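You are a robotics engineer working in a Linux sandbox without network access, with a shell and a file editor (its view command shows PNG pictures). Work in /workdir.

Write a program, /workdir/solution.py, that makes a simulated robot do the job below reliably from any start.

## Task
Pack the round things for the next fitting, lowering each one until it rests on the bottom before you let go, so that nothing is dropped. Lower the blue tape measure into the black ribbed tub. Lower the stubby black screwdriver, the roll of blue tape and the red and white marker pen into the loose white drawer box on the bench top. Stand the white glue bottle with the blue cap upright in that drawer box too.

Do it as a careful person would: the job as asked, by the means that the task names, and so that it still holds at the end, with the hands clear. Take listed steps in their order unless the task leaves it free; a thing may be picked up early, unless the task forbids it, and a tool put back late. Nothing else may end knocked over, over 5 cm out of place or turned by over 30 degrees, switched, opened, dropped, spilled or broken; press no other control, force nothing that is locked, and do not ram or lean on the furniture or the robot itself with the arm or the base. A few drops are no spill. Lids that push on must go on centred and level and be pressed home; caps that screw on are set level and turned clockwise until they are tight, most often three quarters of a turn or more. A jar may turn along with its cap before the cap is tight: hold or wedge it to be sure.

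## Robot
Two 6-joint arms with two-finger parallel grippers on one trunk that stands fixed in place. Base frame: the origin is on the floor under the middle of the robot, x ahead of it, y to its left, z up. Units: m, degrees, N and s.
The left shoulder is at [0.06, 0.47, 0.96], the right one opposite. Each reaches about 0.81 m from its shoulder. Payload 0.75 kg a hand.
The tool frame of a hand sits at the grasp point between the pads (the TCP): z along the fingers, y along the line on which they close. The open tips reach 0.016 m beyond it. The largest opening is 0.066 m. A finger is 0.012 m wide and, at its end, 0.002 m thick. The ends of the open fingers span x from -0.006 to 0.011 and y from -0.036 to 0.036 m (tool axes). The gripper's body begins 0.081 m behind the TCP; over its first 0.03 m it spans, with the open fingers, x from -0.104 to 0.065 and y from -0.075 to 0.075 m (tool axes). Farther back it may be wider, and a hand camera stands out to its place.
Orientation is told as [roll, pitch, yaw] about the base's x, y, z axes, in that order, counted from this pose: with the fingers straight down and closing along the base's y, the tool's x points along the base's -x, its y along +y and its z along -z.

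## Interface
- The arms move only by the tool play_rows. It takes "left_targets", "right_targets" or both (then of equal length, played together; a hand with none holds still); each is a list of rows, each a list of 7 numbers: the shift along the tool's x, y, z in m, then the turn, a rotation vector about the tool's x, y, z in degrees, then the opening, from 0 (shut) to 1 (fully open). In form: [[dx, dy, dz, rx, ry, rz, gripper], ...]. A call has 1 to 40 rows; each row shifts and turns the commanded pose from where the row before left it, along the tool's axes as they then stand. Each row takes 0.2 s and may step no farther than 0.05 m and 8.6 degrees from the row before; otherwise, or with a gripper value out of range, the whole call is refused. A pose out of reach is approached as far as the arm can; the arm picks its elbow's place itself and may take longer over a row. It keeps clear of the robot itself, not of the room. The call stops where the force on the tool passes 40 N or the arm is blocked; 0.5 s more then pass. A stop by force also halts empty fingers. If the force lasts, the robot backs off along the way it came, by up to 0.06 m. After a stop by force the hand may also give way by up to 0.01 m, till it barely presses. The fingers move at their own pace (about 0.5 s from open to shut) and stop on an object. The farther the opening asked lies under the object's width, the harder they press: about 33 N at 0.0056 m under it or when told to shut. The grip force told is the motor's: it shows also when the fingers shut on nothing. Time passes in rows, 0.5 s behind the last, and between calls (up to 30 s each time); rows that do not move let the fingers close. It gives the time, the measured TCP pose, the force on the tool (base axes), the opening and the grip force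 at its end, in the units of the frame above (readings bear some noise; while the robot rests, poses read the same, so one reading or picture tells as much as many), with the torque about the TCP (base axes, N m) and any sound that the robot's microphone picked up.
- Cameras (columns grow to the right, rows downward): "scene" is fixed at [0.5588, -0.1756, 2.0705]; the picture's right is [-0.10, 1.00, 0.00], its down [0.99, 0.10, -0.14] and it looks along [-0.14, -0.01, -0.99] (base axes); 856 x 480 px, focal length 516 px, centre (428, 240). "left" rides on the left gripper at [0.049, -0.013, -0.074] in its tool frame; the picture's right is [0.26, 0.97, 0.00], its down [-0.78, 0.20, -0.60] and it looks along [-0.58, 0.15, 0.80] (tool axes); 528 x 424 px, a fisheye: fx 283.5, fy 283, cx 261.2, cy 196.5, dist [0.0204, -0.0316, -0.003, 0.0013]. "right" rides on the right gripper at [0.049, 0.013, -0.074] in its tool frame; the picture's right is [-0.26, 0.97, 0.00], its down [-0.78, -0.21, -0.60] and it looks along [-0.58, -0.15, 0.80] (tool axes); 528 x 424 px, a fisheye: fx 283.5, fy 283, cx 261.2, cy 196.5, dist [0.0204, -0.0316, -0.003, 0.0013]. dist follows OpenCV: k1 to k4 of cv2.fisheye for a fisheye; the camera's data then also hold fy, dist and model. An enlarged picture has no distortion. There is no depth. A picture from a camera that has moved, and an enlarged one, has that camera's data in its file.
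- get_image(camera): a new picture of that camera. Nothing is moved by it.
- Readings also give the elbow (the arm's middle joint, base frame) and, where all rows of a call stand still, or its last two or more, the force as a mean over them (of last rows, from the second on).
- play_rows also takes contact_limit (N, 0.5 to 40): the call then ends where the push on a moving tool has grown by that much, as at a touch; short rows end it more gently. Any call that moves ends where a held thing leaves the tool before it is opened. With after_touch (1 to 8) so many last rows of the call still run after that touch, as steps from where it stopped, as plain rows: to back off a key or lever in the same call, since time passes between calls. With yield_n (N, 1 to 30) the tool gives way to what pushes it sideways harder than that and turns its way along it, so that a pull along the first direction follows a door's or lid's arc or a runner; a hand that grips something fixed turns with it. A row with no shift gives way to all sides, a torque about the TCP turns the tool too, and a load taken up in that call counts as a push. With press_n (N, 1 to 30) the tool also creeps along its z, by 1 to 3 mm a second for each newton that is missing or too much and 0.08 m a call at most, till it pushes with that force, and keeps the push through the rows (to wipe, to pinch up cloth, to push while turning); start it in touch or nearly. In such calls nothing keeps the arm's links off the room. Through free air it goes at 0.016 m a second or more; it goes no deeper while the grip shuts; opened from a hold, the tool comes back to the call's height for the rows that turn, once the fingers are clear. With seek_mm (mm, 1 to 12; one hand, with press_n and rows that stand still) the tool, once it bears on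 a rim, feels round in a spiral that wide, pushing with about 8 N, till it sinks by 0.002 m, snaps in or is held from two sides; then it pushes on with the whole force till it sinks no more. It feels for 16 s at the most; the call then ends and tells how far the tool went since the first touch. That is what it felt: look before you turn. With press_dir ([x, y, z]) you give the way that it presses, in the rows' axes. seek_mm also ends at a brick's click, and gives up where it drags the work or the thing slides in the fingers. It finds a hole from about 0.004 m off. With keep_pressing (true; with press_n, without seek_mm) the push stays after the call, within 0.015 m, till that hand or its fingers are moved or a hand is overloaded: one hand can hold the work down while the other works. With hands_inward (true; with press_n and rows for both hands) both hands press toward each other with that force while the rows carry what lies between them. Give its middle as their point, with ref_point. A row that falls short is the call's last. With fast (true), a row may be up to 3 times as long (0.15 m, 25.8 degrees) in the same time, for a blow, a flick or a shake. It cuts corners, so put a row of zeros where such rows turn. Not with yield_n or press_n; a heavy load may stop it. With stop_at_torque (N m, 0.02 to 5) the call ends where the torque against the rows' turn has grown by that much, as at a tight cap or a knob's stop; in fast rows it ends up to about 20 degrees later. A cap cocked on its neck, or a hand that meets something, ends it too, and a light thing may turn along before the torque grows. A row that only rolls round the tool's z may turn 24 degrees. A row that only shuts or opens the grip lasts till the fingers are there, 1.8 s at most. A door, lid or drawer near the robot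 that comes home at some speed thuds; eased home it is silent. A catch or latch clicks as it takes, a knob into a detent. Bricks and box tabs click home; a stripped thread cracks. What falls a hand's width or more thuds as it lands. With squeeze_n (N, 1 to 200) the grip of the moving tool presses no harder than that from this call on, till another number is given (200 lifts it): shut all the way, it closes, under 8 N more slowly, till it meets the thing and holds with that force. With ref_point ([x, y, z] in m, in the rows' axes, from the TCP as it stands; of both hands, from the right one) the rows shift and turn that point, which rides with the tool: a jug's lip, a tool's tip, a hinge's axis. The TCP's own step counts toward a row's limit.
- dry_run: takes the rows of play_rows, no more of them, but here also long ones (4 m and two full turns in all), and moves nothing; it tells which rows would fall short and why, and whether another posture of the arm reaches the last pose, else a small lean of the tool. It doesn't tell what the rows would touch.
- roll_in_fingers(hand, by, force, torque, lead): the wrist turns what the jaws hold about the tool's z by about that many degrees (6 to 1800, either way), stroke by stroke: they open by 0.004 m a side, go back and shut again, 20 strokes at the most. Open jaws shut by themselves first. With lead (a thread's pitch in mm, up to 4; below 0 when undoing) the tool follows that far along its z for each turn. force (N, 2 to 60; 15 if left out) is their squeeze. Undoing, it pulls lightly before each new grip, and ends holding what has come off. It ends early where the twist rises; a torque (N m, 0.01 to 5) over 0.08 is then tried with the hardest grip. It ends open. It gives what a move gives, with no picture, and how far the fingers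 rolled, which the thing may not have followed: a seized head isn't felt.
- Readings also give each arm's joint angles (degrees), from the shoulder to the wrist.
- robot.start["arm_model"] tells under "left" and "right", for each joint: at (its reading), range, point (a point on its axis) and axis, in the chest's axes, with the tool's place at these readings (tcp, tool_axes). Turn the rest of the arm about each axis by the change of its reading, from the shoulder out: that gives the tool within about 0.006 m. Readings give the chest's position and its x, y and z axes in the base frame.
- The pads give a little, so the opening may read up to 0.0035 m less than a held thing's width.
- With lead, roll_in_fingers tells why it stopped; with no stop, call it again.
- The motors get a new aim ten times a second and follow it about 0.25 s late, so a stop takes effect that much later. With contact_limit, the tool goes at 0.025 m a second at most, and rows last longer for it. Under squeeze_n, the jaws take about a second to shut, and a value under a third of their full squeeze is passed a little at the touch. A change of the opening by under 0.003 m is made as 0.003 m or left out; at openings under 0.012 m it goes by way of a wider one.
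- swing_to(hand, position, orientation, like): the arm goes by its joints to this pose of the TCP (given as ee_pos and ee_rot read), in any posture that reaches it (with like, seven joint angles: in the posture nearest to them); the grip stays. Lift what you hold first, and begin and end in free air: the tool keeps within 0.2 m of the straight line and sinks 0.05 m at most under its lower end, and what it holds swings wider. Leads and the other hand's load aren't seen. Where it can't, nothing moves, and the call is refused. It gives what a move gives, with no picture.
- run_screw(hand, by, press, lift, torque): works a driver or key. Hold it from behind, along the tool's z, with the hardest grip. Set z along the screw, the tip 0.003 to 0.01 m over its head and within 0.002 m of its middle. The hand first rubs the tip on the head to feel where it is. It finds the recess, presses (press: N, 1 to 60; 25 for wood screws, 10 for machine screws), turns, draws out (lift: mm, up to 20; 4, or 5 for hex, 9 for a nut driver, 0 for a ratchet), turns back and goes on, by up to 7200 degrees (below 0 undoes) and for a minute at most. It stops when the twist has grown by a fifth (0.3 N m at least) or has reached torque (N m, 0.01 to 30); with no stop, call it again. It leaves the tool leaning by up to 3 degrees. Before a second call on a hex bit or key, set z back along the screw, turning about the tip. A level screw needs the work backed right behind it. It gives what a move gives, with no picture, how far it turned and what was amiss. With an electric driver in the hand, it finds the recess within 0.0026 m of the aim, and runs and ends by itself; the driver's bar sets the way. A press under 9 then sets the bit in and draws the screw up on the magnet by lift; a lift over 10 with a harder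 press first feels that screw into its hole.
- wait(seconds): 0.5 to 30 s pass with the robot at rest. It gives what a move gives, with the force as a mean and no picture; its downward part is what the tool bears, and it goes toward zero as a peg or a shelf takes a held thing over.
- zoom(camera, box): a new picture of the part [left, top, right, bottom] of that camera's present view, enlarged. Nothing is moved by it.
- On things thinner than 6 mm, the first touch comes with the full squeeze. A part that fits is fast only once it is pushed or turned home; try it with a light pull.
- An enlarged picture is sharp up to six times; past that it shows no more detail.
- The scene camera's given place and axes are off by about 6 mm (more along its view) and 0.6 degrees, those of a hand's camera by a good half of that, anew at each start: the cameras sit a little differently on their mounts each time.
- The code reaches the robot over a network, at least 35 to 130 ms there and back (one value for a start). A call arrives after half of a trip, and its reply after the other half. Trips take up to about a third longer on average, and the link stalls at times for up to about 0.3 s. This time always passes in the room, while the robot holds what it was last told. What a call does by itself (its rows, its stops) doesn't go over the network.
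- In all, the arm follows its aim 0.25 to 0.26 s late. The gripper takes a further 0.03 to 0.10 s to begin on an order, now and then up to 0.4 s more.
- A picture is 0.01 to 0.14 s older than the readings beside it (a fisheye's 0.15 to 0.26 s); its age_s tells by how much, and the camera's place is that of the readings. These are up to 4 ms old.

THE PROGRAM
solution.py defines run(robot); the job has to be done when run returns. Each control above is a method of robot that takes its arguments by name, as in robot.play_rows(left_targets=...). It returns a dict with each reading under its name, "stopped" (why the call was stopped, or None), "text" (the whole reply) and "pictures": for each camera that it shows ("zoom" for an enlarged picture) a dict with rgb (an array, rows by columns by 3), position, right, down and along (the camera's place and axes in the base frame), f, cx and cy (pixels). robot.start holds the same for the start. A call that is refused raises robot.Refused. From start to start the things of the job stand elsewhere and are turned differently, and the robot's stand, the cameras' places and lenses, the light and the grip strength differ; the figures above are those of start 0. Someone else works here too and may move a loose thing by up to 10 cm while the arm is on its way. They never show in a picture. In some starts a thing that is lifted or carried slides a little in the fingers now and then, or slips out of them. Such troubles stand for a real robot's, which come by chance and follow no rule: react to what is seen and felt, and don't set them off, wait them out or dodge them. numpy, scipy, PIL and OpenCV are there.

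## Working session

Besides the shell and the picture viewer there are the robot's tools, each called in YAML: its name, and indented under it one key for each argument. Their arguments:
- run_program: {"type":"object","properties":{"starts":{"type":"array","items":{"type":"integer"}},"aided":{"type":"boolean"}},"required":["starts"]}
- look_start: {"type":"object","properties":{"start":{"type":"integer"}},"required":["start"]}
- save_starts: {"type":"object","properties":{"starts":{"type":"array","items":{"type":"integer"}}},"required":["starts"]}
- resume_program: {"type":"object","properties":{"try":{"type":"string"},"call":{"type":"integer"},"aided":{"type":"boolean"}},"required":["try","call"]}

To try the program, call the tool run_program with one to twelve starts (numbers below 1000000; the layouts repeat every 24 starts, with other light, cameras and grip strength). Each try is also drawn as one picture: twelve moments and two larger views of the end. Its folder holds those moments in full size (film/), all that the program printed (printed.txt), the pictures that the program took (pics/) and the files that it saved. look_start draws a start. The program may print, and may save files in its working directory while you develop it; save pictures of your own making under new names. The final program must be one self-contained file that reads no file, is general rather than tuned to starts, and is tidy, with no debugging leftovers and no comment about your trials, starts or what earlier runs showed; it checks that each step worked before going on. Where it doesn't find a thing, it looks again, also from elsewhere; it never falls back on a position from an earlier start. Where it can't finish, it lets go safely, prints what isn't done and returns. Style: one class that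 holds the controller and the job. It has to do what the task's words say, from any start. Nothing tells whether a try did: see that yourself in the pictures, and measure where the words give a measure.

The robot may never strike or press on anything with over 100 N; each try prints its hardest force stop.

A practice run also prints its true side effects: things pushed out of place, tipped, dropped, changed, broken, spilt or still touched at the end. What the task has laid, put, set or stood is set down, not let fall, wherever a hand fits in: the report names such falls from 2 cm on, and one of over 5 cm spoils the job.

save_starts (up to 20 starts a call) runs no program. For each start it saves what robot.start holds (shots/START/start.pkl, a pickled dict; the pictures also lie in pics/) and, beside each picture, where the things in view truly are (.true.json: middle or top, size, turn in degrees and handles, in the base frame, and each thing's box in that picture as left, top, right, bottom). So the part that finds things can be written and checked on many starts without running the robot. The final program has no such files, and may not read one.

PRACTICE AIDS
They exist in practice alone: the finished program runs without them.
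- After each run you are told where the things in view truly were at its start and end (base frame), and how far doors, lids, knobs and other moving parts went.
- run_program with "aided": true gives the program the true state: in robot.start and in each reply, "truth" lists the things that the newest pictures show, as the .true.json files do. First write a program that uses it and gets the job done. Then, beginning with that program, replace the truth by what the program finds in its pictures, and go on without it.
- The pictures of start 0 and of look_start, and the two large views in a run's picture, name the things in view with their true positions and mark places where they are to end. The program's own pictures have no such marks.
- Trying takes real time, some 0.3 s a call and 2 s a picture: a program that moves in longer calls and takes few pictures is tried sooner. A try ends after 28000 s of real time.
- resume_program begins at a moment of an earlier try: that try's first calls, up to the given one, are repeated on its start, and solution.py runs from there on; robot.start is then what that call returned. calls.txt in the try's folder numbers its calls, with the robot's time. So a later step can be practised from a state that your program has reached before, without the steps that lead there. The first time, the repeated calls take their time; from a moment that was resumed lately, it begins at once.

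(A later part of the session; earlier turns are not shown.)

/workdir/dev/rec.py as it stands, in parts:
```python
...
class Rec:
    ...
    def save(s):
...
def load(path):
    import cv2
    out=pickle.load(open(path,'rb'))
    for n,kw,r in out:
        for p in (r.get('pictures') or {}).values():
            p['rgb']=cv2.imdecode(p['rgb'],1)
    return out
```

View /workdir/viz/ends049.png

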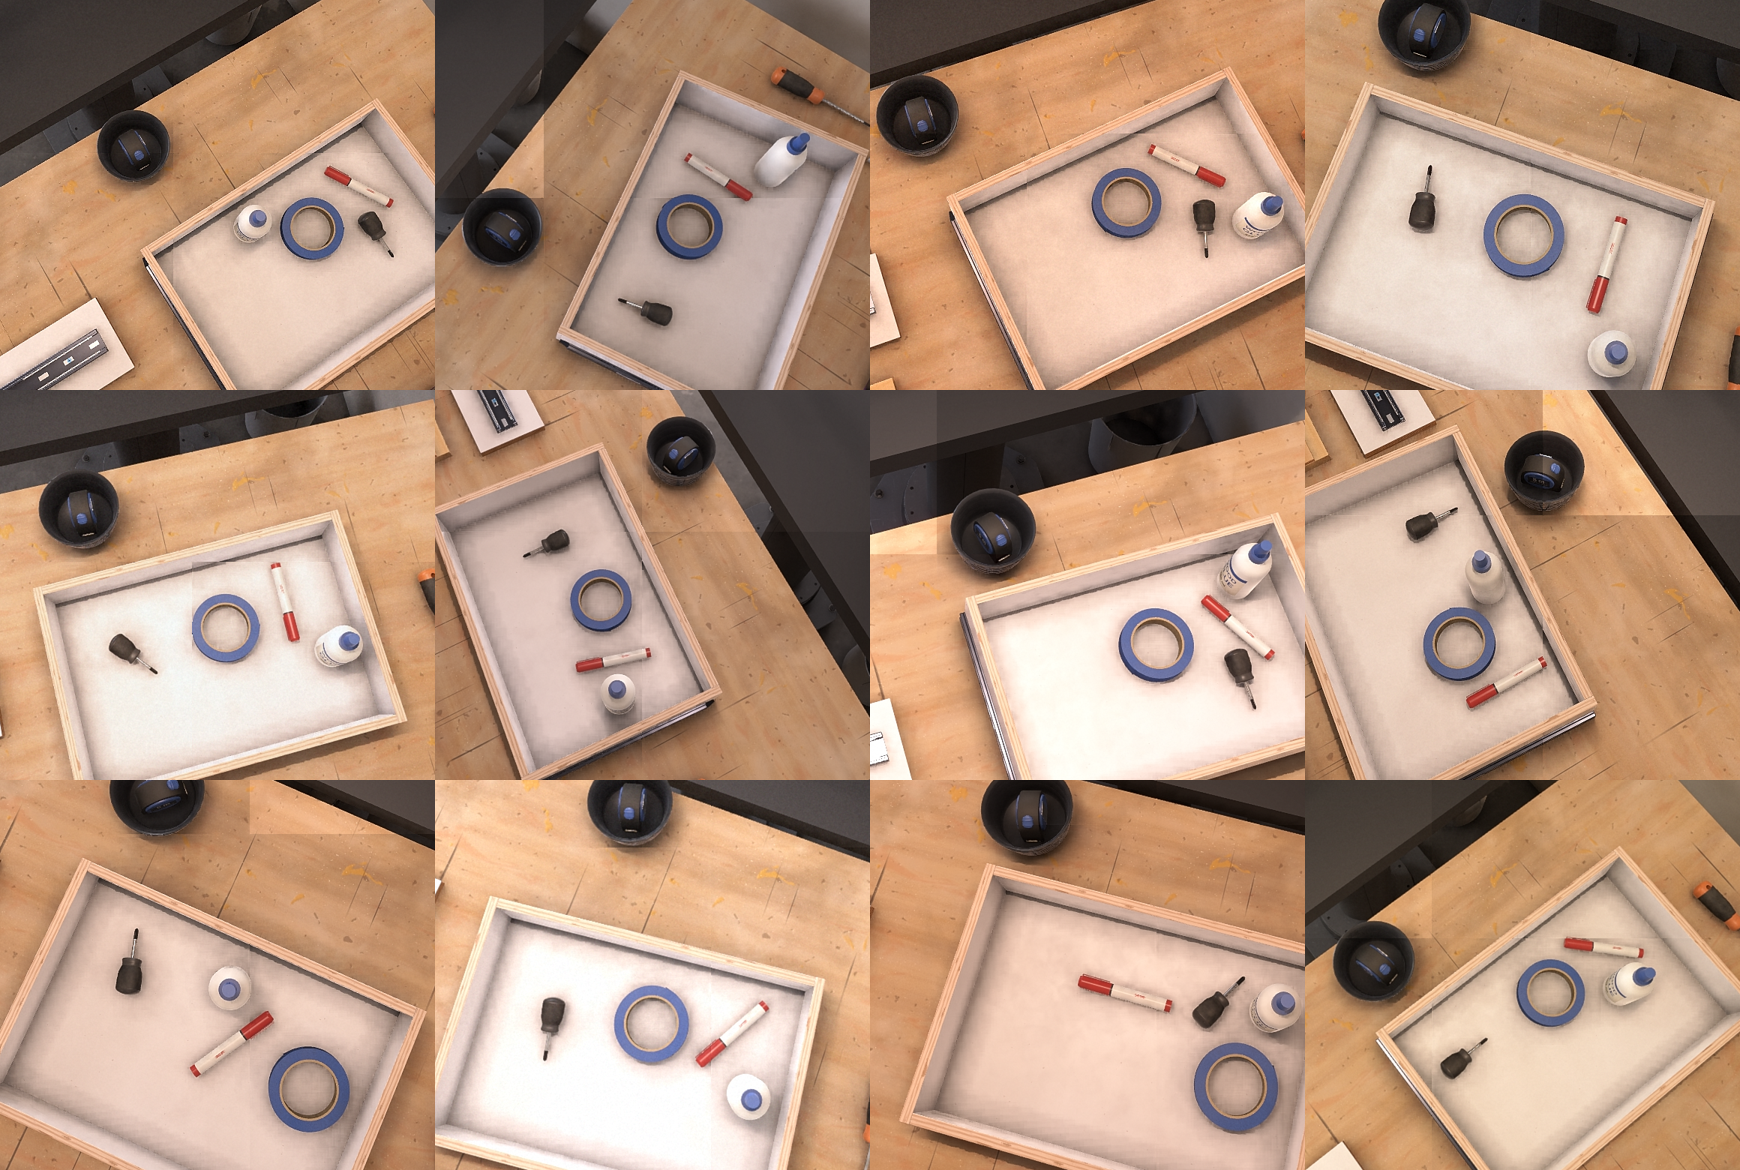

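run_program:
  starts: [80016,80017,80018,80019,80020,80021,80022,80023,80024,80025,80026,80027]

```text
start 80016: the program ran to its end; ended at 369 s after 225 calls; force stops 0; side effects: none; picture: runs/050_start80016/film.png
truly, at the start (base frame, m): tape measure middle [0.579, -0.294, 0.853], turned 94.0 degrees; ribbed tub middle [0.382, -0.168, 0.855], turned -4.0 degrees; stubby screwdriver middle [0.455, -0.418, 0.836], turned 84.0 degrees; drawer box middle [0.65, 0.05, 0.87], turned -90.0 degrees; masking tape middle [0.359, 0.338, 0.832], turned -177.0 degrees; marker pen middle [0.352, 0.017, 0.829], turned -22.0 degrees; glue bottle middle [0.523, 0.384, 0.902], turned -99.0 degrees; glue bottle cap middle [0.523, 0.384, 0.976], turned -99.0 degrees
truly, at the end (base frame, m): tape measure middle [0.381, -0.169, 0.857], turned 166.0 degrees; ribbed tub middle [0.382, -0.168, 0.855], turned -4.0 degrees; stubby screwdriver middle [0.636, -0.058, 0.844], turned 30.0 degrees; drawer box middle [0.65, 0.05, 0.87], turned -90.0 degrees; masking tape middle [0.598, 0.059, 0.84], turned -135.0 degrees; marker pen middle [0.623, 0.166, 0.837], turned -15.0 degrees; glue bottle middle [0.64, 0.232, 0.91], turned -148.0 degrees
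truly, parts that move: left release lever of the drawer box slides from 0 (shut) to 4 (open) mm: -0 at the start, -0 to -0 on the way, -0 at the end; first runner screw slides from 0 (shut) to 12 (open) mm: 0 at the start, 0 to 0 on the way, 0 at the end; right release lever of the drawer box slides from 0 (shut) to 4 (open) mm: -0 at the start, -0 to -0 on the way, -0 at the end; drill chuck turns from 0 (shut) to 360 (open) degrees: 0 at the start, 0 to 0 on the way, 0 at the end; drill battery release button turns from 0 (shut) to 12 (open) degrees: -0 at the start, -0 to -0 on the way, -0 at the end; second runner screw slides from 0 (shut) to 12 (open) mm: 0 at the start, 0 to 0 on the way, 0 at the end; third runner screw slides from 0 (shut) to 12 (open) mm: 0 at the start, 0 to 0 on the way, 0 at the end; first nail slides from 0 (shut) to 14 (open) mm: 0 at the start, 0 to 0 on the way, 0 at the end

start 80017: the program ran to its end; ended at 400 s after 234 calls; force stops 0; side effects: none; picture: runs/050_start80017/film.png
truly, at the start (base frame, m): tape measure middle [0.421, -0.33, 0.853], turned -83.0 degrees; ribbed tub middle [0.33, -0.143, 0.855], turned 0.0 degrees; stubby screwdriver middle [0.288, -0.34, 0.836], turned 156.0 degrees; drawer box middle [0.643, 0.033, 0.87], turned 85.0 degrees; masking tape middle [0.332, 0.332, 0.832], turned -27.0 degrees; marker pen middle [0.354, 0.061, 0.829], turned 35.0 degrees; glue bottle middle [0.404, 0.479, 0.902], turned -146.0 degrees; glue bottle cap middle [0.404, 0.479, 0.976], turned -146.0 degrees
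truly, at the end (base frame, m): tape measure middle [0.331, -0.142, 0.857], turned 0.0 degrees; ribbed tub middle [0.33, -0.143, 0.855], turned 0.0 degrees; stubby screwdriver middle [0.587, -0.082, 0.844], turned -162.0 degrees; drawer box middle [0.643, 0.033, 0.87], turned 85.0 degrees; masking tape middle [0.602, 0.047, 0.84], turned 62.0 degrees; marker pen middle [0.621, 0.156, 0.837], turned -15.0 degrees; glue bottle middle [0.65, 0.213, 0.91], turned 155.0 degrees
truly, parts that move: right release lever of the drawer box slides from 0 (shut) to 4 (open) mm: -0 at the start, -0 to -0 on the way, -0 at the end; first runner screw slides from 0 (shut) to 12 (open) mm: 0 at the start, 0 to 0 on the way, 0 at the end; second runner screw slides from 0 (shut) to 12 (open) mm: 0 at the start, 0 to 0 on the way, 0 at the end; left release lever of the drawer box slides from 0 (shut) to 4 (open) mm: -0 at the start, -0 to -0 on the way, -0 at the end; first nail slides from 0 (shut) to 14 (open) mm: 0 at the start, 0 to 0 on the way, 0 at the end; third runner screw slides from 0 (shut) to 12 (open) mm: 0 at the start, 0 to 0 on the way, 0 at the end; drill chuck turns from 0 (shut) to 360 (open) degrees: 0 at the start, 0 to 0 on the way, 0 at the end; drill battery release button turns from 0 (shut) to 12 (open) degrees: -0 at the start, -0 to -0 on the way, -0 at the end
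Trouble: the marker is no longer where it was

start 80018: the program ran to its end; ended at 405 s after 234 calls; force stops 0; side effects: none; picture: runs/050_start80018/film.png
truly, at the start (base frame, m): tape measure middle [0.44, -0.348, 0.853], turned -122.0 degrees; ribbed tub middle [0.336, -0.163, 0.855], turned 86.0 degrees; stubby screwdriver middle [0.316, -0.367, 0.836], turned 54.0 degrees; drawer box middle [0.6, 0.05, 0.87], turned -90.0 degrees; masking tape middle [0.326, 0.202, 0.832], turned -128.0 degrees; marker pen middle [0.303, 0.002, 0.829], turned -55.0 degrees; glue bottle middle [0.451, 0.491, 0.902], turned -165.0 degrees
truly, at the end (base frame, m): tape measure middle [0.342, -0.164, 0.857], turned 135.0 degrees; ribbed tub middle [0.336, -0.163, 0.855], turned 86.0 degrees; stubby screwdriver middle [0.54, -0.11, 0.844], turned 88.0 degrees; drawer box middle [0.6, 0.05, 0.87], turned -90.0 degrees; masking tape middle [0.545, 0.057, 0.84], turned -175.0 degrees; marker pen middle [0.592, 0.151, 0.837], turned -15.0 degrees; glue bottle middle [0.602, 0.226, 0.91], turned 145.0 degrees
truly, parts that move: left release lever of the drawer box slides from 0 (shut) to 4 (open) mm: -0 at the start, -0 to -0 on the way, -0 at the end; first runner screw slides from 0 (shut) to 12 (open) mm: 0 at the start, 0 to 0 on the way, 0 at the end; second runner screw slides from 0 (shut) to 12 (open) mm: 0 at the start, 0 to 0 on the way, 0 at the end; right release lever of the drawer box slides from 0 (shut) to 4 (open) mm: -0 at the start, -0 to -0 on the way, -0 at the end; second nail slides from 0 (shut) to 14 (open) mm: 0 at the start, 0 to 0 on the way, 0 at the end; drill chuck turns from 0 (shut) to 360 (open)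 degrees: 0 at the start, 0 to 0 on the way, 0 at the end; drill battery release button turns from 0 (shut) to 12 (open) degrees: -0 at the start, -0 to -0 on the way, -0 at the end; drill trigger slides from 0 (shut) to 8 (open) mm: -0 at the start, -0 to -0 on the way, -0 at the end
Trouble: the marker is no longer where it was

start 80019: the program ran to its end; ended at 378 s after 222 calls; force stops 0; side effects: none; picture: runs/050_start80019/film.png
truly, at the start (base frame, m): tape measure middle [0.594, -0.292, 0.853], turned -95.0 degrees; ribbed tub middle [0.38, -0.131, 0.855], turned 108.0 degrees; stubby screwdriver middle [0.34, -0.388, 0.836], turned 100.0 degrees; drawer box middle [0.65, 0.05, 0.87], turned -90.0 degrees; masking tape middle [0.381, 0.345, 0.832], turned 174.0 degrees; marker pen middle [0.401, 0.071, 0.829], turned -103.0 degrees; glue bottle middle [0.515, 0.415, 0.902], turned -88.0 degrees; glue bottle cap middle [0.515, 0.415, 0.976], turned -88.0 degrees; side panel middle [0.645, -0.55, 0.835], turned -90.0 degrees
truly, at the end (base frame, m): tape measure middle [0.38, -0.128, 0.857], turned 136.0 degrees; ribbed tub middle [0.38, -0.131, 0.855], turned 108.0 degrees; stubby screwdriver middle [0.637, -0.068, 0.844], turned 15.0 degrees; drawer box middle [0.65, 0.05, 0.87], turned -90.0 degrees; masking tape middle [0.607, 0.082, 0.84], turned 125.0 degrees; marker pen middle [0.591, 0.192, 0.837], turned 150.0 degrees; glue bottle middle [0.645, 0.23, 0.91], turned -133.0 degrees
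truly, parts that move: left release lever of the drawer box slides from 0 (shut) to 4 (open) mm: -0 at the start, -0 to -0 on the way, -0 at the end; first runner screw slides from 0 (shut) to 12 (open) mm: 0 at the start, 0 to 0 on the way, 0 at the end; second runner screw slides from 0 (shut) to 12 (open) mm: 0 at the start, 0 to 0 on the way, 0 at the end; right release lever of the drawer box slides from 0 (shut) to 4 (open) mm: -0 at the start, -0 to -0 on the way, -0 at the end; drill chuck turns from 0 (shut) to 360 (open) degrees: 0 at the start, 0 to 0 on the way, 0 at the end; drill battery release button turns from 0 (shut) to 12 (open) degrees: -0 at the start, -0 to -0 on the way, -0 at the end; drill trigger slides from 0 (shut) to 8 (open) mm: -0 at the start, -0 to -0 on the way, -0 at the end; direction switch slides from 0 (shut) to 8 (open) mm: 0 at the start, 0 to 0 on the way, 0 at the end

start 80020: the program ran to its end; ended at 382 s after 225 calls; force stops 0; side effects: none; picture: runs/050_start80020/film.png
truly, at the start (base frame, m): tape measure middle [0.341, -0.286, 0.853], turned 79.0 degrees; ribbed tub middle [0.276, -0.056, 0.855], turned -94.0 degrees; stubby screwdriver middle [0.289, -0.172, 0.836], turned -4.0 degrees; drawer box middle [0.55, 0.1, 0.87], turned -90.0 degrees; masking tape middle [0.285, 0.32, 0.832], turned 13.0 degrees; marker pen middle [0.292, 0.127, 0.829], turned 23.0 degrees; glue bottle middle [0.262, 0.475, 0.902], turned -159.0 degrees; glue bottle cap middle [0.262, 0.475, 0.976], turned -159.0 degrees
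truly, at the end (base frame, m): tape measure middle [0.281, -0.051, 0.857], turned 15.0 degrees; ribbed tub middle [0.276, -0.056, 0.855], turned -94.0 degrees; stubby screwdriver middle [0.542, 0.028, 0.844], turned 60.0 degrees; drawer box middle [0.55, 0.1, 0.87], turned -90.0 degrees; masking tape middle [0.496, 0.11, 0.84], turned -37.0 degrees; marker pen middle [0.553, 0.217, 0.837], turned -45.0 degrees; glue bottle middle [0.454, 0.219, 0.91], turned -99.0 degrees; glue bottle cap middle [0.454, 0.219, 0.984], turned -99.0 degrees
truly, parts that move: first runner screw slides from 0 (shut) to 12 (open) mm: 0 at the start, 0 to 0 on the way, 0 at the end; second runner screw slides from 0 (shut) to 12 (open) mm: 0 at the start, 0 to 0 on the way, 0 at the end; third runner screw slides from 0 (shut) to 12 (open) mm: 0 at the start, 0 to 0 on the way, 0 at the end; right release lever of the drawer box slides from 0 (shut) to 4 (open) mm: -0 at the start, -0 to -0 on the way, -0 at the end; first nail slides from 0 (shut) to 14 (open) mm: 0 at the start, 0 to 0 on the way, 0 at the end; drill chuck turns from 0 (shut) to 360 (open) degrees: 0 at the start, 0 to 0 on the way, 0 at the end; drill battery release button turns from 0 (shut) to 12 (open) degrees: -0 at the start, -0 to -0 on the way, -0 at the end; drill trigger slides from 0 (shut) to 8 (open) mm: -0 at the start, -0 to -0 on the way, -0 at the end

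start 80021: the program ran to its end; ended at 371 s after 224 calls; force stops 0; side effects: none; picture: runs/050_start80021/film.png
truly, at the start (base frame, m): tape measure middle [0.581, -0.267, 0.853], turned 3.0 degrees; ribbed tub middle [0.371, -0.153, 0.855], turned 3.0 degrees; stubby screwdriver middle [0.44, -0.371, 0.836], turned 172.0 degrees; drawer box middle [0.65, 0.05, 0.87], turned -90.0 degrees; masking tape middle [0.371, 0.205, 0.832], turned -117.0 degrees; marker pen middle [0.356, 0.031, 0.829], turned 0.0 degrees; glue bottle middle [0.454, 0.424, 0.902], turned -169.0 degrees; glue bottle cap middle [0.454, 0.424, 0.976], turned -169.0 degrees
truly, at the end (base frame, m): tape measure middle [0.369, -0.153, 0.857], turned 1.0 degrees; ribbed tub middle [0.371, -0.153, 0.855], turned 3.0 degrees; stubby screwdriver middle [0.592, -0.077, 0.844], turned -170.0 degrees; drawer box middle [0.65, 0.05, 0.87], turned -90.0 degrees; masking tape middle [0.606, 0.074, 0.84], turned -150.0 degrees; marker pen middle [0.617, 0.18, 0.837], turned 0.0 degrees; glue bottle middle [0.592, 0.243, 0.91], turned 151.0 degrees
truly, parts that move: left release lever of the drawer box slides from 0 (shut) to 4 (open) mm: -0 at the start, -0 to -0 on the way, -0 at the end; first runner screw slides from 0 (shut) to 12 (open) mm: 0 at the start, 0 to 0 on the way, 0 at the end; second runner screw slides from 0 (shut) to 12 (open) mm: 0 at the start, 0 to 0 on the way, 0 at the end; right release lever of the drawer box slides from 0 (shut) to 4 (open) mm: -0 at the start, -0 to -0 on the way, -0 at the end; drill chuck turns from 0 (shut) to 360 (open) degrees: 0 at the start, 0 to 0 on the way, 0 at the end; drill battery release button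 turns from 0 (shut) to 12 (open) degrees: -0 at the start, -0 to -0 on the way, -0 at the end; third runner screw slides from 0 (shut) to 12 (open) mm: 0 at the start, 0 to 0 on the way, 0 at the end; first nail slides from 0 (shut) to 14 (open) mm: 0 at the start, 0 to 0 on the way, 0 at the end

start 80022: the program ran to its end; ended at 491 s after 272 calls; force stops 0; side effects: none; picture: runs/050_start80022/film.png
truly, at the start (base frame, m): tape measure middle [0.348, -0.174, 0.853], turned 159.0 degrees; ribbed tub middle [0.322, -0.018, 0.855], turned -161.0 degrees; stubby screwdriver middle [0.454, -0.279, 0.836], turned -176.0 degrees; drawer box middle [0.615, 0.157, 0.87], turned 86.0 degrees; masking tape middle [0.324, 0.343, 0.832], turned 156.0 degrees; marker pen middle [0.296, 0.142, 0.829], turned 45.0 degrees; glue bottle middle [0.457, 0.512, 0.902], turned -49.0 degrees; glue bottle cap middle [0.457, 0.512, 0.976], turned -49.0 degrees
truly, at the end (base frame, m): tape measure middle [0.312, -0.017, 0.857], turned -15.0 degrees; ribbed tub middle [0.322, -0.018, 0.855], turned -161.0 degrees; stubby screwdriver middle [0.629, 0.321, 0.844], turned 27.0 degrees; drawer box middle [0.615, 0.157, 0.87], turned 86.0 degrees; masking tape middle [0.545, 0.148, 0.84], turned 70.0 degrees; marker pen middle [0.553, 0.266, 0.837], turned -45.0 degrees; glue bottle middle [0.507, 0.029, 0.91], turned -150.0 degrees
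truly, parts that move: first runner screw slides from 0 (shut) to 12 (open) mm: 0 at the start, 0 to 0 on the way, 0 at the end; left release lever of the drawer box slides from 0 (shut) to 4 (open) mm: -0 at the start, -0 to -0 on the way, -0 at the end; second runner screw slides from 0 (shut) to 12 (open) mm: 0 at the start, 0 to 0 on the way, 0 at the end; third runner screw slides from 0 (shut) to 12 (open) mm: 0 at the start, 0 to 0 on the way, 0 at the end; first nail slides from 0 (shut) to 14 (open) mm: 0 at the start, 0 to 0 on the way, 0 at the end; drill chuck turns from 0 (shut) to 360 (open) degrees: 0 at the start, 0 to 0 on the way, 0 at the end; right release lever of the drawer box slides from 0 (shut) to 4 (open) mm: -0 at the start, -0 to -0 on the way, -0 at the end
Trouble: the screwdriver can't be reached
Trouble: the screwdriver can't be reached

start 80023: the program ran to its end; ended at 410 s after 234 calls; force stops 0; side effects: none; picture: runs/050_start80023/film.png
truly, at the start (base frame, m): tape measure middle [0.399, -0.281, 0.853], turned 170.0 degrees; ribbed tub middle [0.304, -0.166, 0.855], turned -174.0 degrees; stubby screwdriver middle [0.444, -0.376, 0.836], turned -168.0 degrees; drawer box middle [0.6, 0.05, 0.87], turned -90.0 degrees; masking tape middle [0.324, 0.349, 0.832], turned -141.0 degrees; marker pen middle [0.311, 0.002, 0.829], turned 118.0 degrees; glue bottle middle [0.498, 0.436, 0.902], turned -17.0 degrees; glue bottle cap middle [0.498, 0.436, 0.976], turned -17.0 degrees
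truly, at the end (base frame, m): tape measure middle [0.303, -0.165, 0.857], turned 135.0 degrees; ribbed tub middle [0.304, -0.166, 0.855], turned -174.0 degrees; stubby screwdriver middle [0.526, -0.106, 0.844], turned 91.0 degrees; drawer box middle [0.6, 0.05, 0.87], turned -90.0 degrees; masking tape middle [0.546, 0.06, 0.84], turned -88.0 degrees; marker pen middle [0.555, 0.171, 0.837], turned 150.0 degrees; glue bottle middle [0.601, 0.231, 0.91], turned -57.0 degrees
truly, parts that move: left release lever of the drawer box slides from 0 (shut) to 4 (open) mm: -0 at the start, -0 to -0 on the way, -0 at the end; first runner screw slides from 0 (shut) to 12 (open) mm: 0 at the start, 0 to 0 on the way, 0 at the end; second runner screw slides from 0 (shut) to 12 (open) mm: 0 at the start, 0 to 0 on the way, 0 at the end; right release lever of the drawer box slides from 0 (shut) to 4 (open) mm: -0 at the start, -0 to -0 on the way, -0 at the end; third runner screw slides from 0 (shut) to 12 (open) mm: 0 at the start, 0 to 0 on the way, 0 at the end; first nail slides from 0 (shut) to 14 (open) mm: 0 at the start, 0 to 0 on the way, 0 at the end; second nail slides from 0 (shut) to 14 (open) mm: 0 at the start, 0 to 0 on the way, 0 at the end; third nail slides from 0 (shut) to 14 (open) mm: 0 at the start, 0 to 0 on the way, 0 at the end
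Trouble: the screwdriver is no longer where it was

start 80024: the program ran to its end; ended at 391 s after 235 calls; force stops 0; side effects: none; picture: runs/050_start80024/film.png
truly, at the start (base frame, m): tape measure middle [0.417, -0.321, 0.853], turned 64.0 degrees; ribbed tub middle [0.33, -0.15, 0.855], turned -90.0 degrees; stubby screwdriver middle [0.306, -0.282, 0.836], turned 118.0 degrees; drawer box middle [0.6, 0.05, 0.87], turned -90.0 degrees; masking tape middle [0.331, 0.296, 0.832], turned -171.0 degrees; marker pen middle [0.294, 0.083, 0.829], turned 136.0 degrees; glue bottle middle [0.46, 0.405, 0.902], turned 5.0 degrees; glue bottle cap middle [0.46, 0.405, 0.976], turned 5.0 degrees
truly, at the end (base frame, m): tape measure middle [0.329, -0.149, 0.857], turned 1.0 degrees; ribbed tub middle [0.33, -0.15, 0.855], turned -90.0 degrees; stubby screwdriver middle [0.587, -0.065, 0.844], turned 19.0 degrees; drawer box middle [0.6, 0.05, 0.87], turned -90.0 degrees; masking tape middle [0.542, 0.059, 0.84], turned 141.0 degrees; marker pen middle [0.554, 0.169, 0.837], turned 151.0 degrees; glue bottle middle [0.604, 0.227, 0.91], turned -36.0 degrees
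truly, parts that move: left release lever of the drawer box slides from 0 (shut) to 4 (open) mm: -0 at the start, -0 to -0 on the way, -0 at the end; first runner screw slides from 0 (shut) to 12 (open) mm: 0 at the start, 0 to 0 on the way, 0 at the end; second runner screw slides from 0 (shut) to 12 (open) mm: 0 at the start, 0 to 0 on the way, 0 at the end; right release lever of the drawer box slides from 0 (shut) to 4 (open) mm: -0 at the start, -0 to -0 on the way, -0 at the end; first nail slides from 0 (shut) to 14 (open) mm: 0 at the start, 0 to 0 on the way, 0 at the end; second nail slides from 0 (shut) to 14 (open) mm: 0 at the start, 0 to 0 on the way, 0 at the end; drill chuck turns from 0 (shut) to 360 (open) degrees: 0 at the start, 0 to 0 on the way, 0 at the end; drill battery release button turns from 0 (shut) to 12 (open) degrees: -0 at the start, -0 to -0 on the way, -0 at the end
Trouble: the tape roll is no longer where it was

start 80025: the program ran to its end; ended at 499 s after 316 calls; force stops 0; side effects: none; picture: runs/050_start80025/film.png
truly, at the start (base frame, m): tape measure middle [0.445, -0.28, 0.853], turned 67.0 degrees; ribbed tub middle [0.309, -0.081, 0.855], turned -5.0 degrees; stubby screwdriver middle [0.315, -0.33, 0.836], turned 141.0 degrees; drawer box middle [0.678, 0.096, 0.87], turned 86.0 degrees; masking tape middle [0.411, 0.349, 0.832], turned 87.0 degrees; marker pen middle [0.377, 0.156, 0.829], turned -124.0 degrees; glue bottle middle [0.425, 0.549, 0.902], turned -149.0 degrees; glue bottle cap middle [0.425, 0.549, 0.976], turned -149.0 degrees
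truly, at the end (base frame, m): tape measure middle [0.31, -0.08, 0.857], turned 15.0 degrees; ribbed tub middle [0.309, -0.081, 0.855], turned -5.0 degrees; stubby screwdriver middle [0.723, 0.207, 0.842], turned -19.0 degrees; drawer box middle [0.678, 0.096, 0.87], turned 86.0 degrees; masking tape middle [0.637, 0.121, 0.84], turned 144.0 degrees; marker pen middle [0.654, 0.254, 0.837], turned -165.0 degrees; glue bottle middle [0.584, 0.294, 0.91], turned -180.0 degrees
truly, parts that move: first runner screw slides from 0 (shut) to 12 (open) mm: 0 at the start, 0 to 0 on the way, 0 at the end; second runner screw slides from 0 (shut) to 12 (open) mm: 0 at the start, 0 to 0 on the way, 0 at the end; third runner screw slides from 0 (shut) to 12 (open) mm: 0 at the start, 0 to 0 on the way, 0 at the end; left release lever of the drawer box slides from 0 (shut) to 4 (open) mm: -0 at the start, -0 to -0 on the way, -0 at the end; first nail slides from 0 (shut) to 14 (open) mm: 0 at the start, 0 to 0 on the way, 0 at the end; second nail slides from 0 (shut) to 14 (open) mm: 0 at the start, 0 to 0 on the way, 0 at the end; drill chuck turns from 0 (shut) to 360 (open) degrees: 0 at the start, 0 to 0 on the way, 0 at the end; right release lever of the drawer box slides from 0 (shut) to 4 (open) mm: -0 at the start, -0 to -0 on the way, -0 at the end
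Trouble: the screwdriver is no longer where it was

start 80026: the program ran to its end; ended at 423 s after 231 calls; force stops 0; side effects: none; picture: runs/050_start80026/film.png
truly, at the start (base frame, m): tape measure middle [0.415, -0.214, 0.853], turned -125.0 degrees; ribbed tub middle [0.259, -0.051, 0.855], turned 80.0 degrees; stubby screwdriver middle [0.219, -0.241, 0.836], turned 87.0 degrees; drawer box middle [0.55, 0.1, 0.87], turned -90.0 degrees; masking tape middle [0.251, 0.252, 0.832], turned -85.0 degrees; marker pen middle [0.243, 0.106, 0.829], turned -73.0 degrees; glue bottle middle [0.276, 0.439, 0.902], turned -72.0 degrees; glue bottle cap middle [0.276, 0.439, 0.976], turned -72.0 degrees
truly, at the end (base frame, m): tape measure middle [0.257, -0.05, 0.857], turned 165.0 degrees; ribbed tub middle [0.259, -0.051, 0.855], turned 80.0 degrees; stubby screwdriver middle [0.493, -0.052, 0.844], turned 88.0 degrees; drawer box middle [0.55, 0.1, 0.87], turned -90.0 degrees; masking tape middle [0.476, 0.124, 0.84], turned -99.0 degrees; marker pen middle [0.503, 0.24, 0.837], turned -45.0 degrees; glue bottle middle [0.597, 0.242, 0.91], turned -152.0 degrees
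truly, parts that move: first runner screw slides from 0 (shut) to 12 (open) mm: 0 at the start, 0 to 0 on the way, 0 at the end; second runner screw slides from 0 (shut) to 12 (open) mm: 0 at the start, 0 to 0 on the way, 0 at the end; third runner screw slides from 0 (shut) to 12 (open) mm: 0 at the start, 0 to 0 on the way, 0 at the end; right release lever of the drawer box slides from 0 (shut) to 4 (open) mm: -0 at the start, -0 to -0 on the way, -0 at the end; first nail slides from 0 (shut) to 14 (open) mm: 0 at the start, 0 to 0 on the way, 0 at the end; drill chuck turns from 0 (shut) to 360 (open) degrees: 0 at the start, 0 to 0 on the way, 0 at the end; drill battery release button turns from 0 (shut) to 12 (open) degrees: -0 at the start, -0 to -0 on the way, -0 at the end; drill trigger slides from 0 (shut) to 8 (open) mm: -0 at the start, -0 to -0 on the way, -0 at the end
Trouble: the screwdriver is no longer where it was

start 80027: the program ran to its end; ended at 393 s after 233 calls; force stops 0; side effects: none; picture: runs/050_start80027/film.png
truly, at the start (base frame, m): tape measure middle [0.439, -0.319, 0.853], turned 6.0 degrees; ribbed tub middle [0.331, -0.136, 0.855], turned -14.0 degrees; stubby screwdriver middle [0.304, -0.279, 0.836], turned 128.0 degrees; drawer box middle [0.6, 0.05, 0.87], turned -90.0 degrees; masking tape middle [0.308, 0.177, 0.832], turned -146.0 degrees; marker pen middle [0.309, 0.01, 0.829], turned 151.0 degrees; glue bottle middle [0.42, 0.462, 0.902], turned 123.0 degrees; glue bottle cap middle [0.42, 0.462, 0.976], turned 123.0 degrees
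truly, at the end (base frame, m): tape measure middle [0.332, -0.135, 0.857], turned 15.0 degrees; ribbed tub middle [0.331, -0.136, 0.855], turned -14.0 degrees; stubby screwdriver middle [0.587, -0.068, 0.844], turned 17.0 degrees; drawer box middle [0.6, 0.05, 0.87], turned -90.0 degrees; masking tape middle [0.542, 0.059, 0.84], turned 176.0 degrees; marker pen middle [0.553, 0.17, 0.837], turned 150.0 degrees; glue bottle middle [0.588, 0.231, 0.91], turned 68.0 degrees
truly, parts that move: left release lever of the drawer box slides from 0 (shut) to 4 (open) mm: -0 at the start, -0 to -0 on the way, -0 at the end; first runner screw slides from 0 (shut) to 12 (open) mm: 0 at the start, 0 to 0 on the way, 0 at the end; second runner screw slides from 0 (shut) to 12 (open) mm: 0 at the start, 0 to 0 on the way, 0 at the end; right release lever of the drawer box slides from 0 (shut) to 4 (open) mm: -0 at the start, -0 to -0 on the way, -0 at the end; drill chuck turns from 0 (shut) to 360 (open) degrees: 0 at the start, 0 to 0 on the way, 0 at the end; drill battery release button turns from 0 (shut) to 12 (open) degrees: -0 at the start, -0 to -0 on the way, -0 at the end; drill trigger slides from 0 (shut) to 8 (open) mm: -0 at the start, -0 to -0 on the way, -0 at the end; first nail slides from 0 (shut) to 14 (open) mm: 0 at the start, 0 to 0 on the way, 0 at the end
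Trouble: the marker is no longer where it was
```

```bash
cd /workdir; cmp solution.py runs/050_start80027/solution.py && echo same; grep -l "no longer" runs/049_*/printed.txt runs/050_*/printed.txt | wc -l; cat runs/049_*/printed.txt runs/050_*/printed.txt | sort | uniq -c; python - <<'E'
from PIL import Image
import glob,json,numpy as np
ims=[]
for s in range(80016,80028):
    z=sorted(glob.glob(f'runs/050_start{s}/pics/*_zoom.png'))[-4:]
    q=Image.new('RGB',(1712,960))
    for k,f in enumerate(z): q.paste(Image.open(f),((k%2)*856,(k//2)*480))
    c=json.load(open(z[0].replace('.png','.json')))
    p=np.array([0.5,0.07,0.85])-c['position']; u=c['cx']+c['f']*(p@c['right'])/(p@c['along']); v=c['cy']+c['f']*(p@c['down'])/(p@c['along'])
    ims.append(q.crop((int(u-320),int(v-287),int(u+320),int(v+287))).resize((435,390)))
im=Image.new('RGB',(435*4,390*3))
for i,x in enumerate(ims): im.paste(x,((i%4)*435,(i//4)*390))
im.save('viz/ends050.png')
E
```

```text
same
9
      3 Trouble: the marker is no longer where it was
      2 Trouble: the screwdriver can't be reached
      4 Trouble: the screwdriver is no longer where it was
      2 Trouble: the tape roll is no longer where it was
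```

View /workdir/viz/ends050.png

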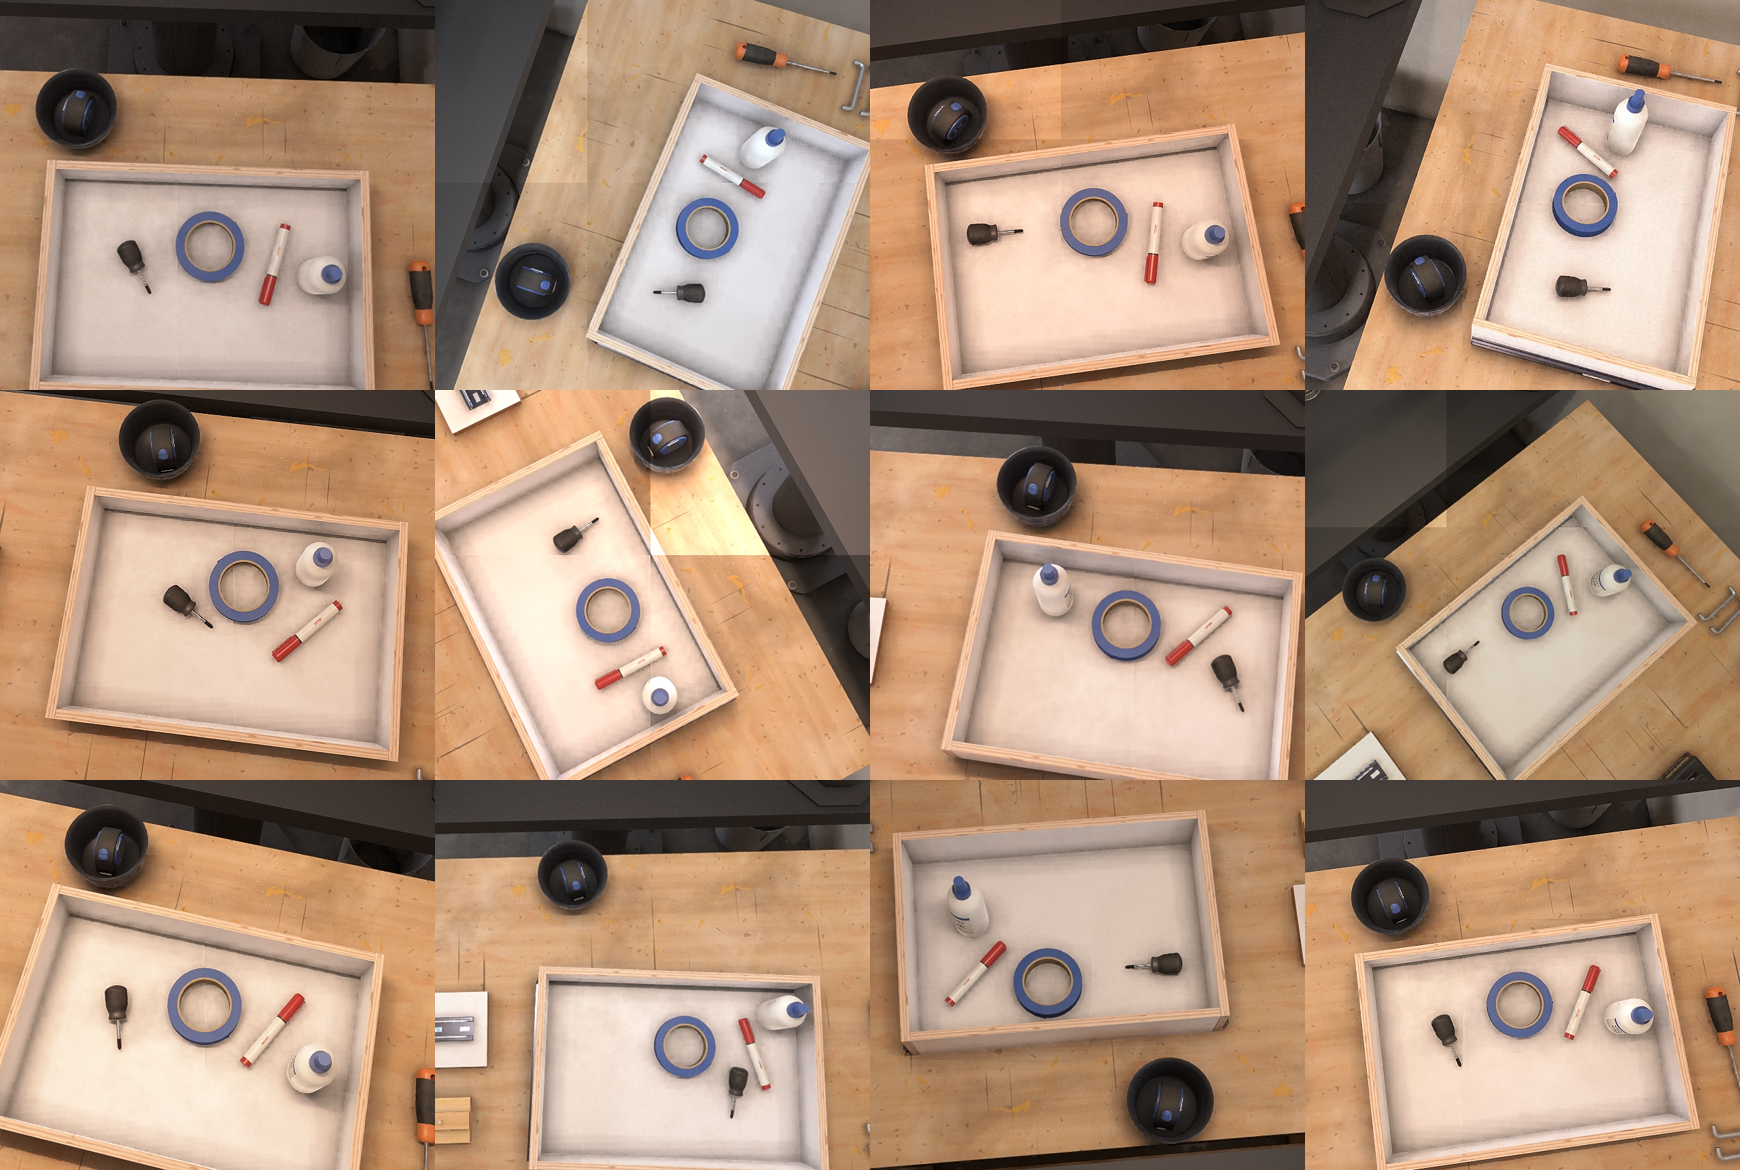

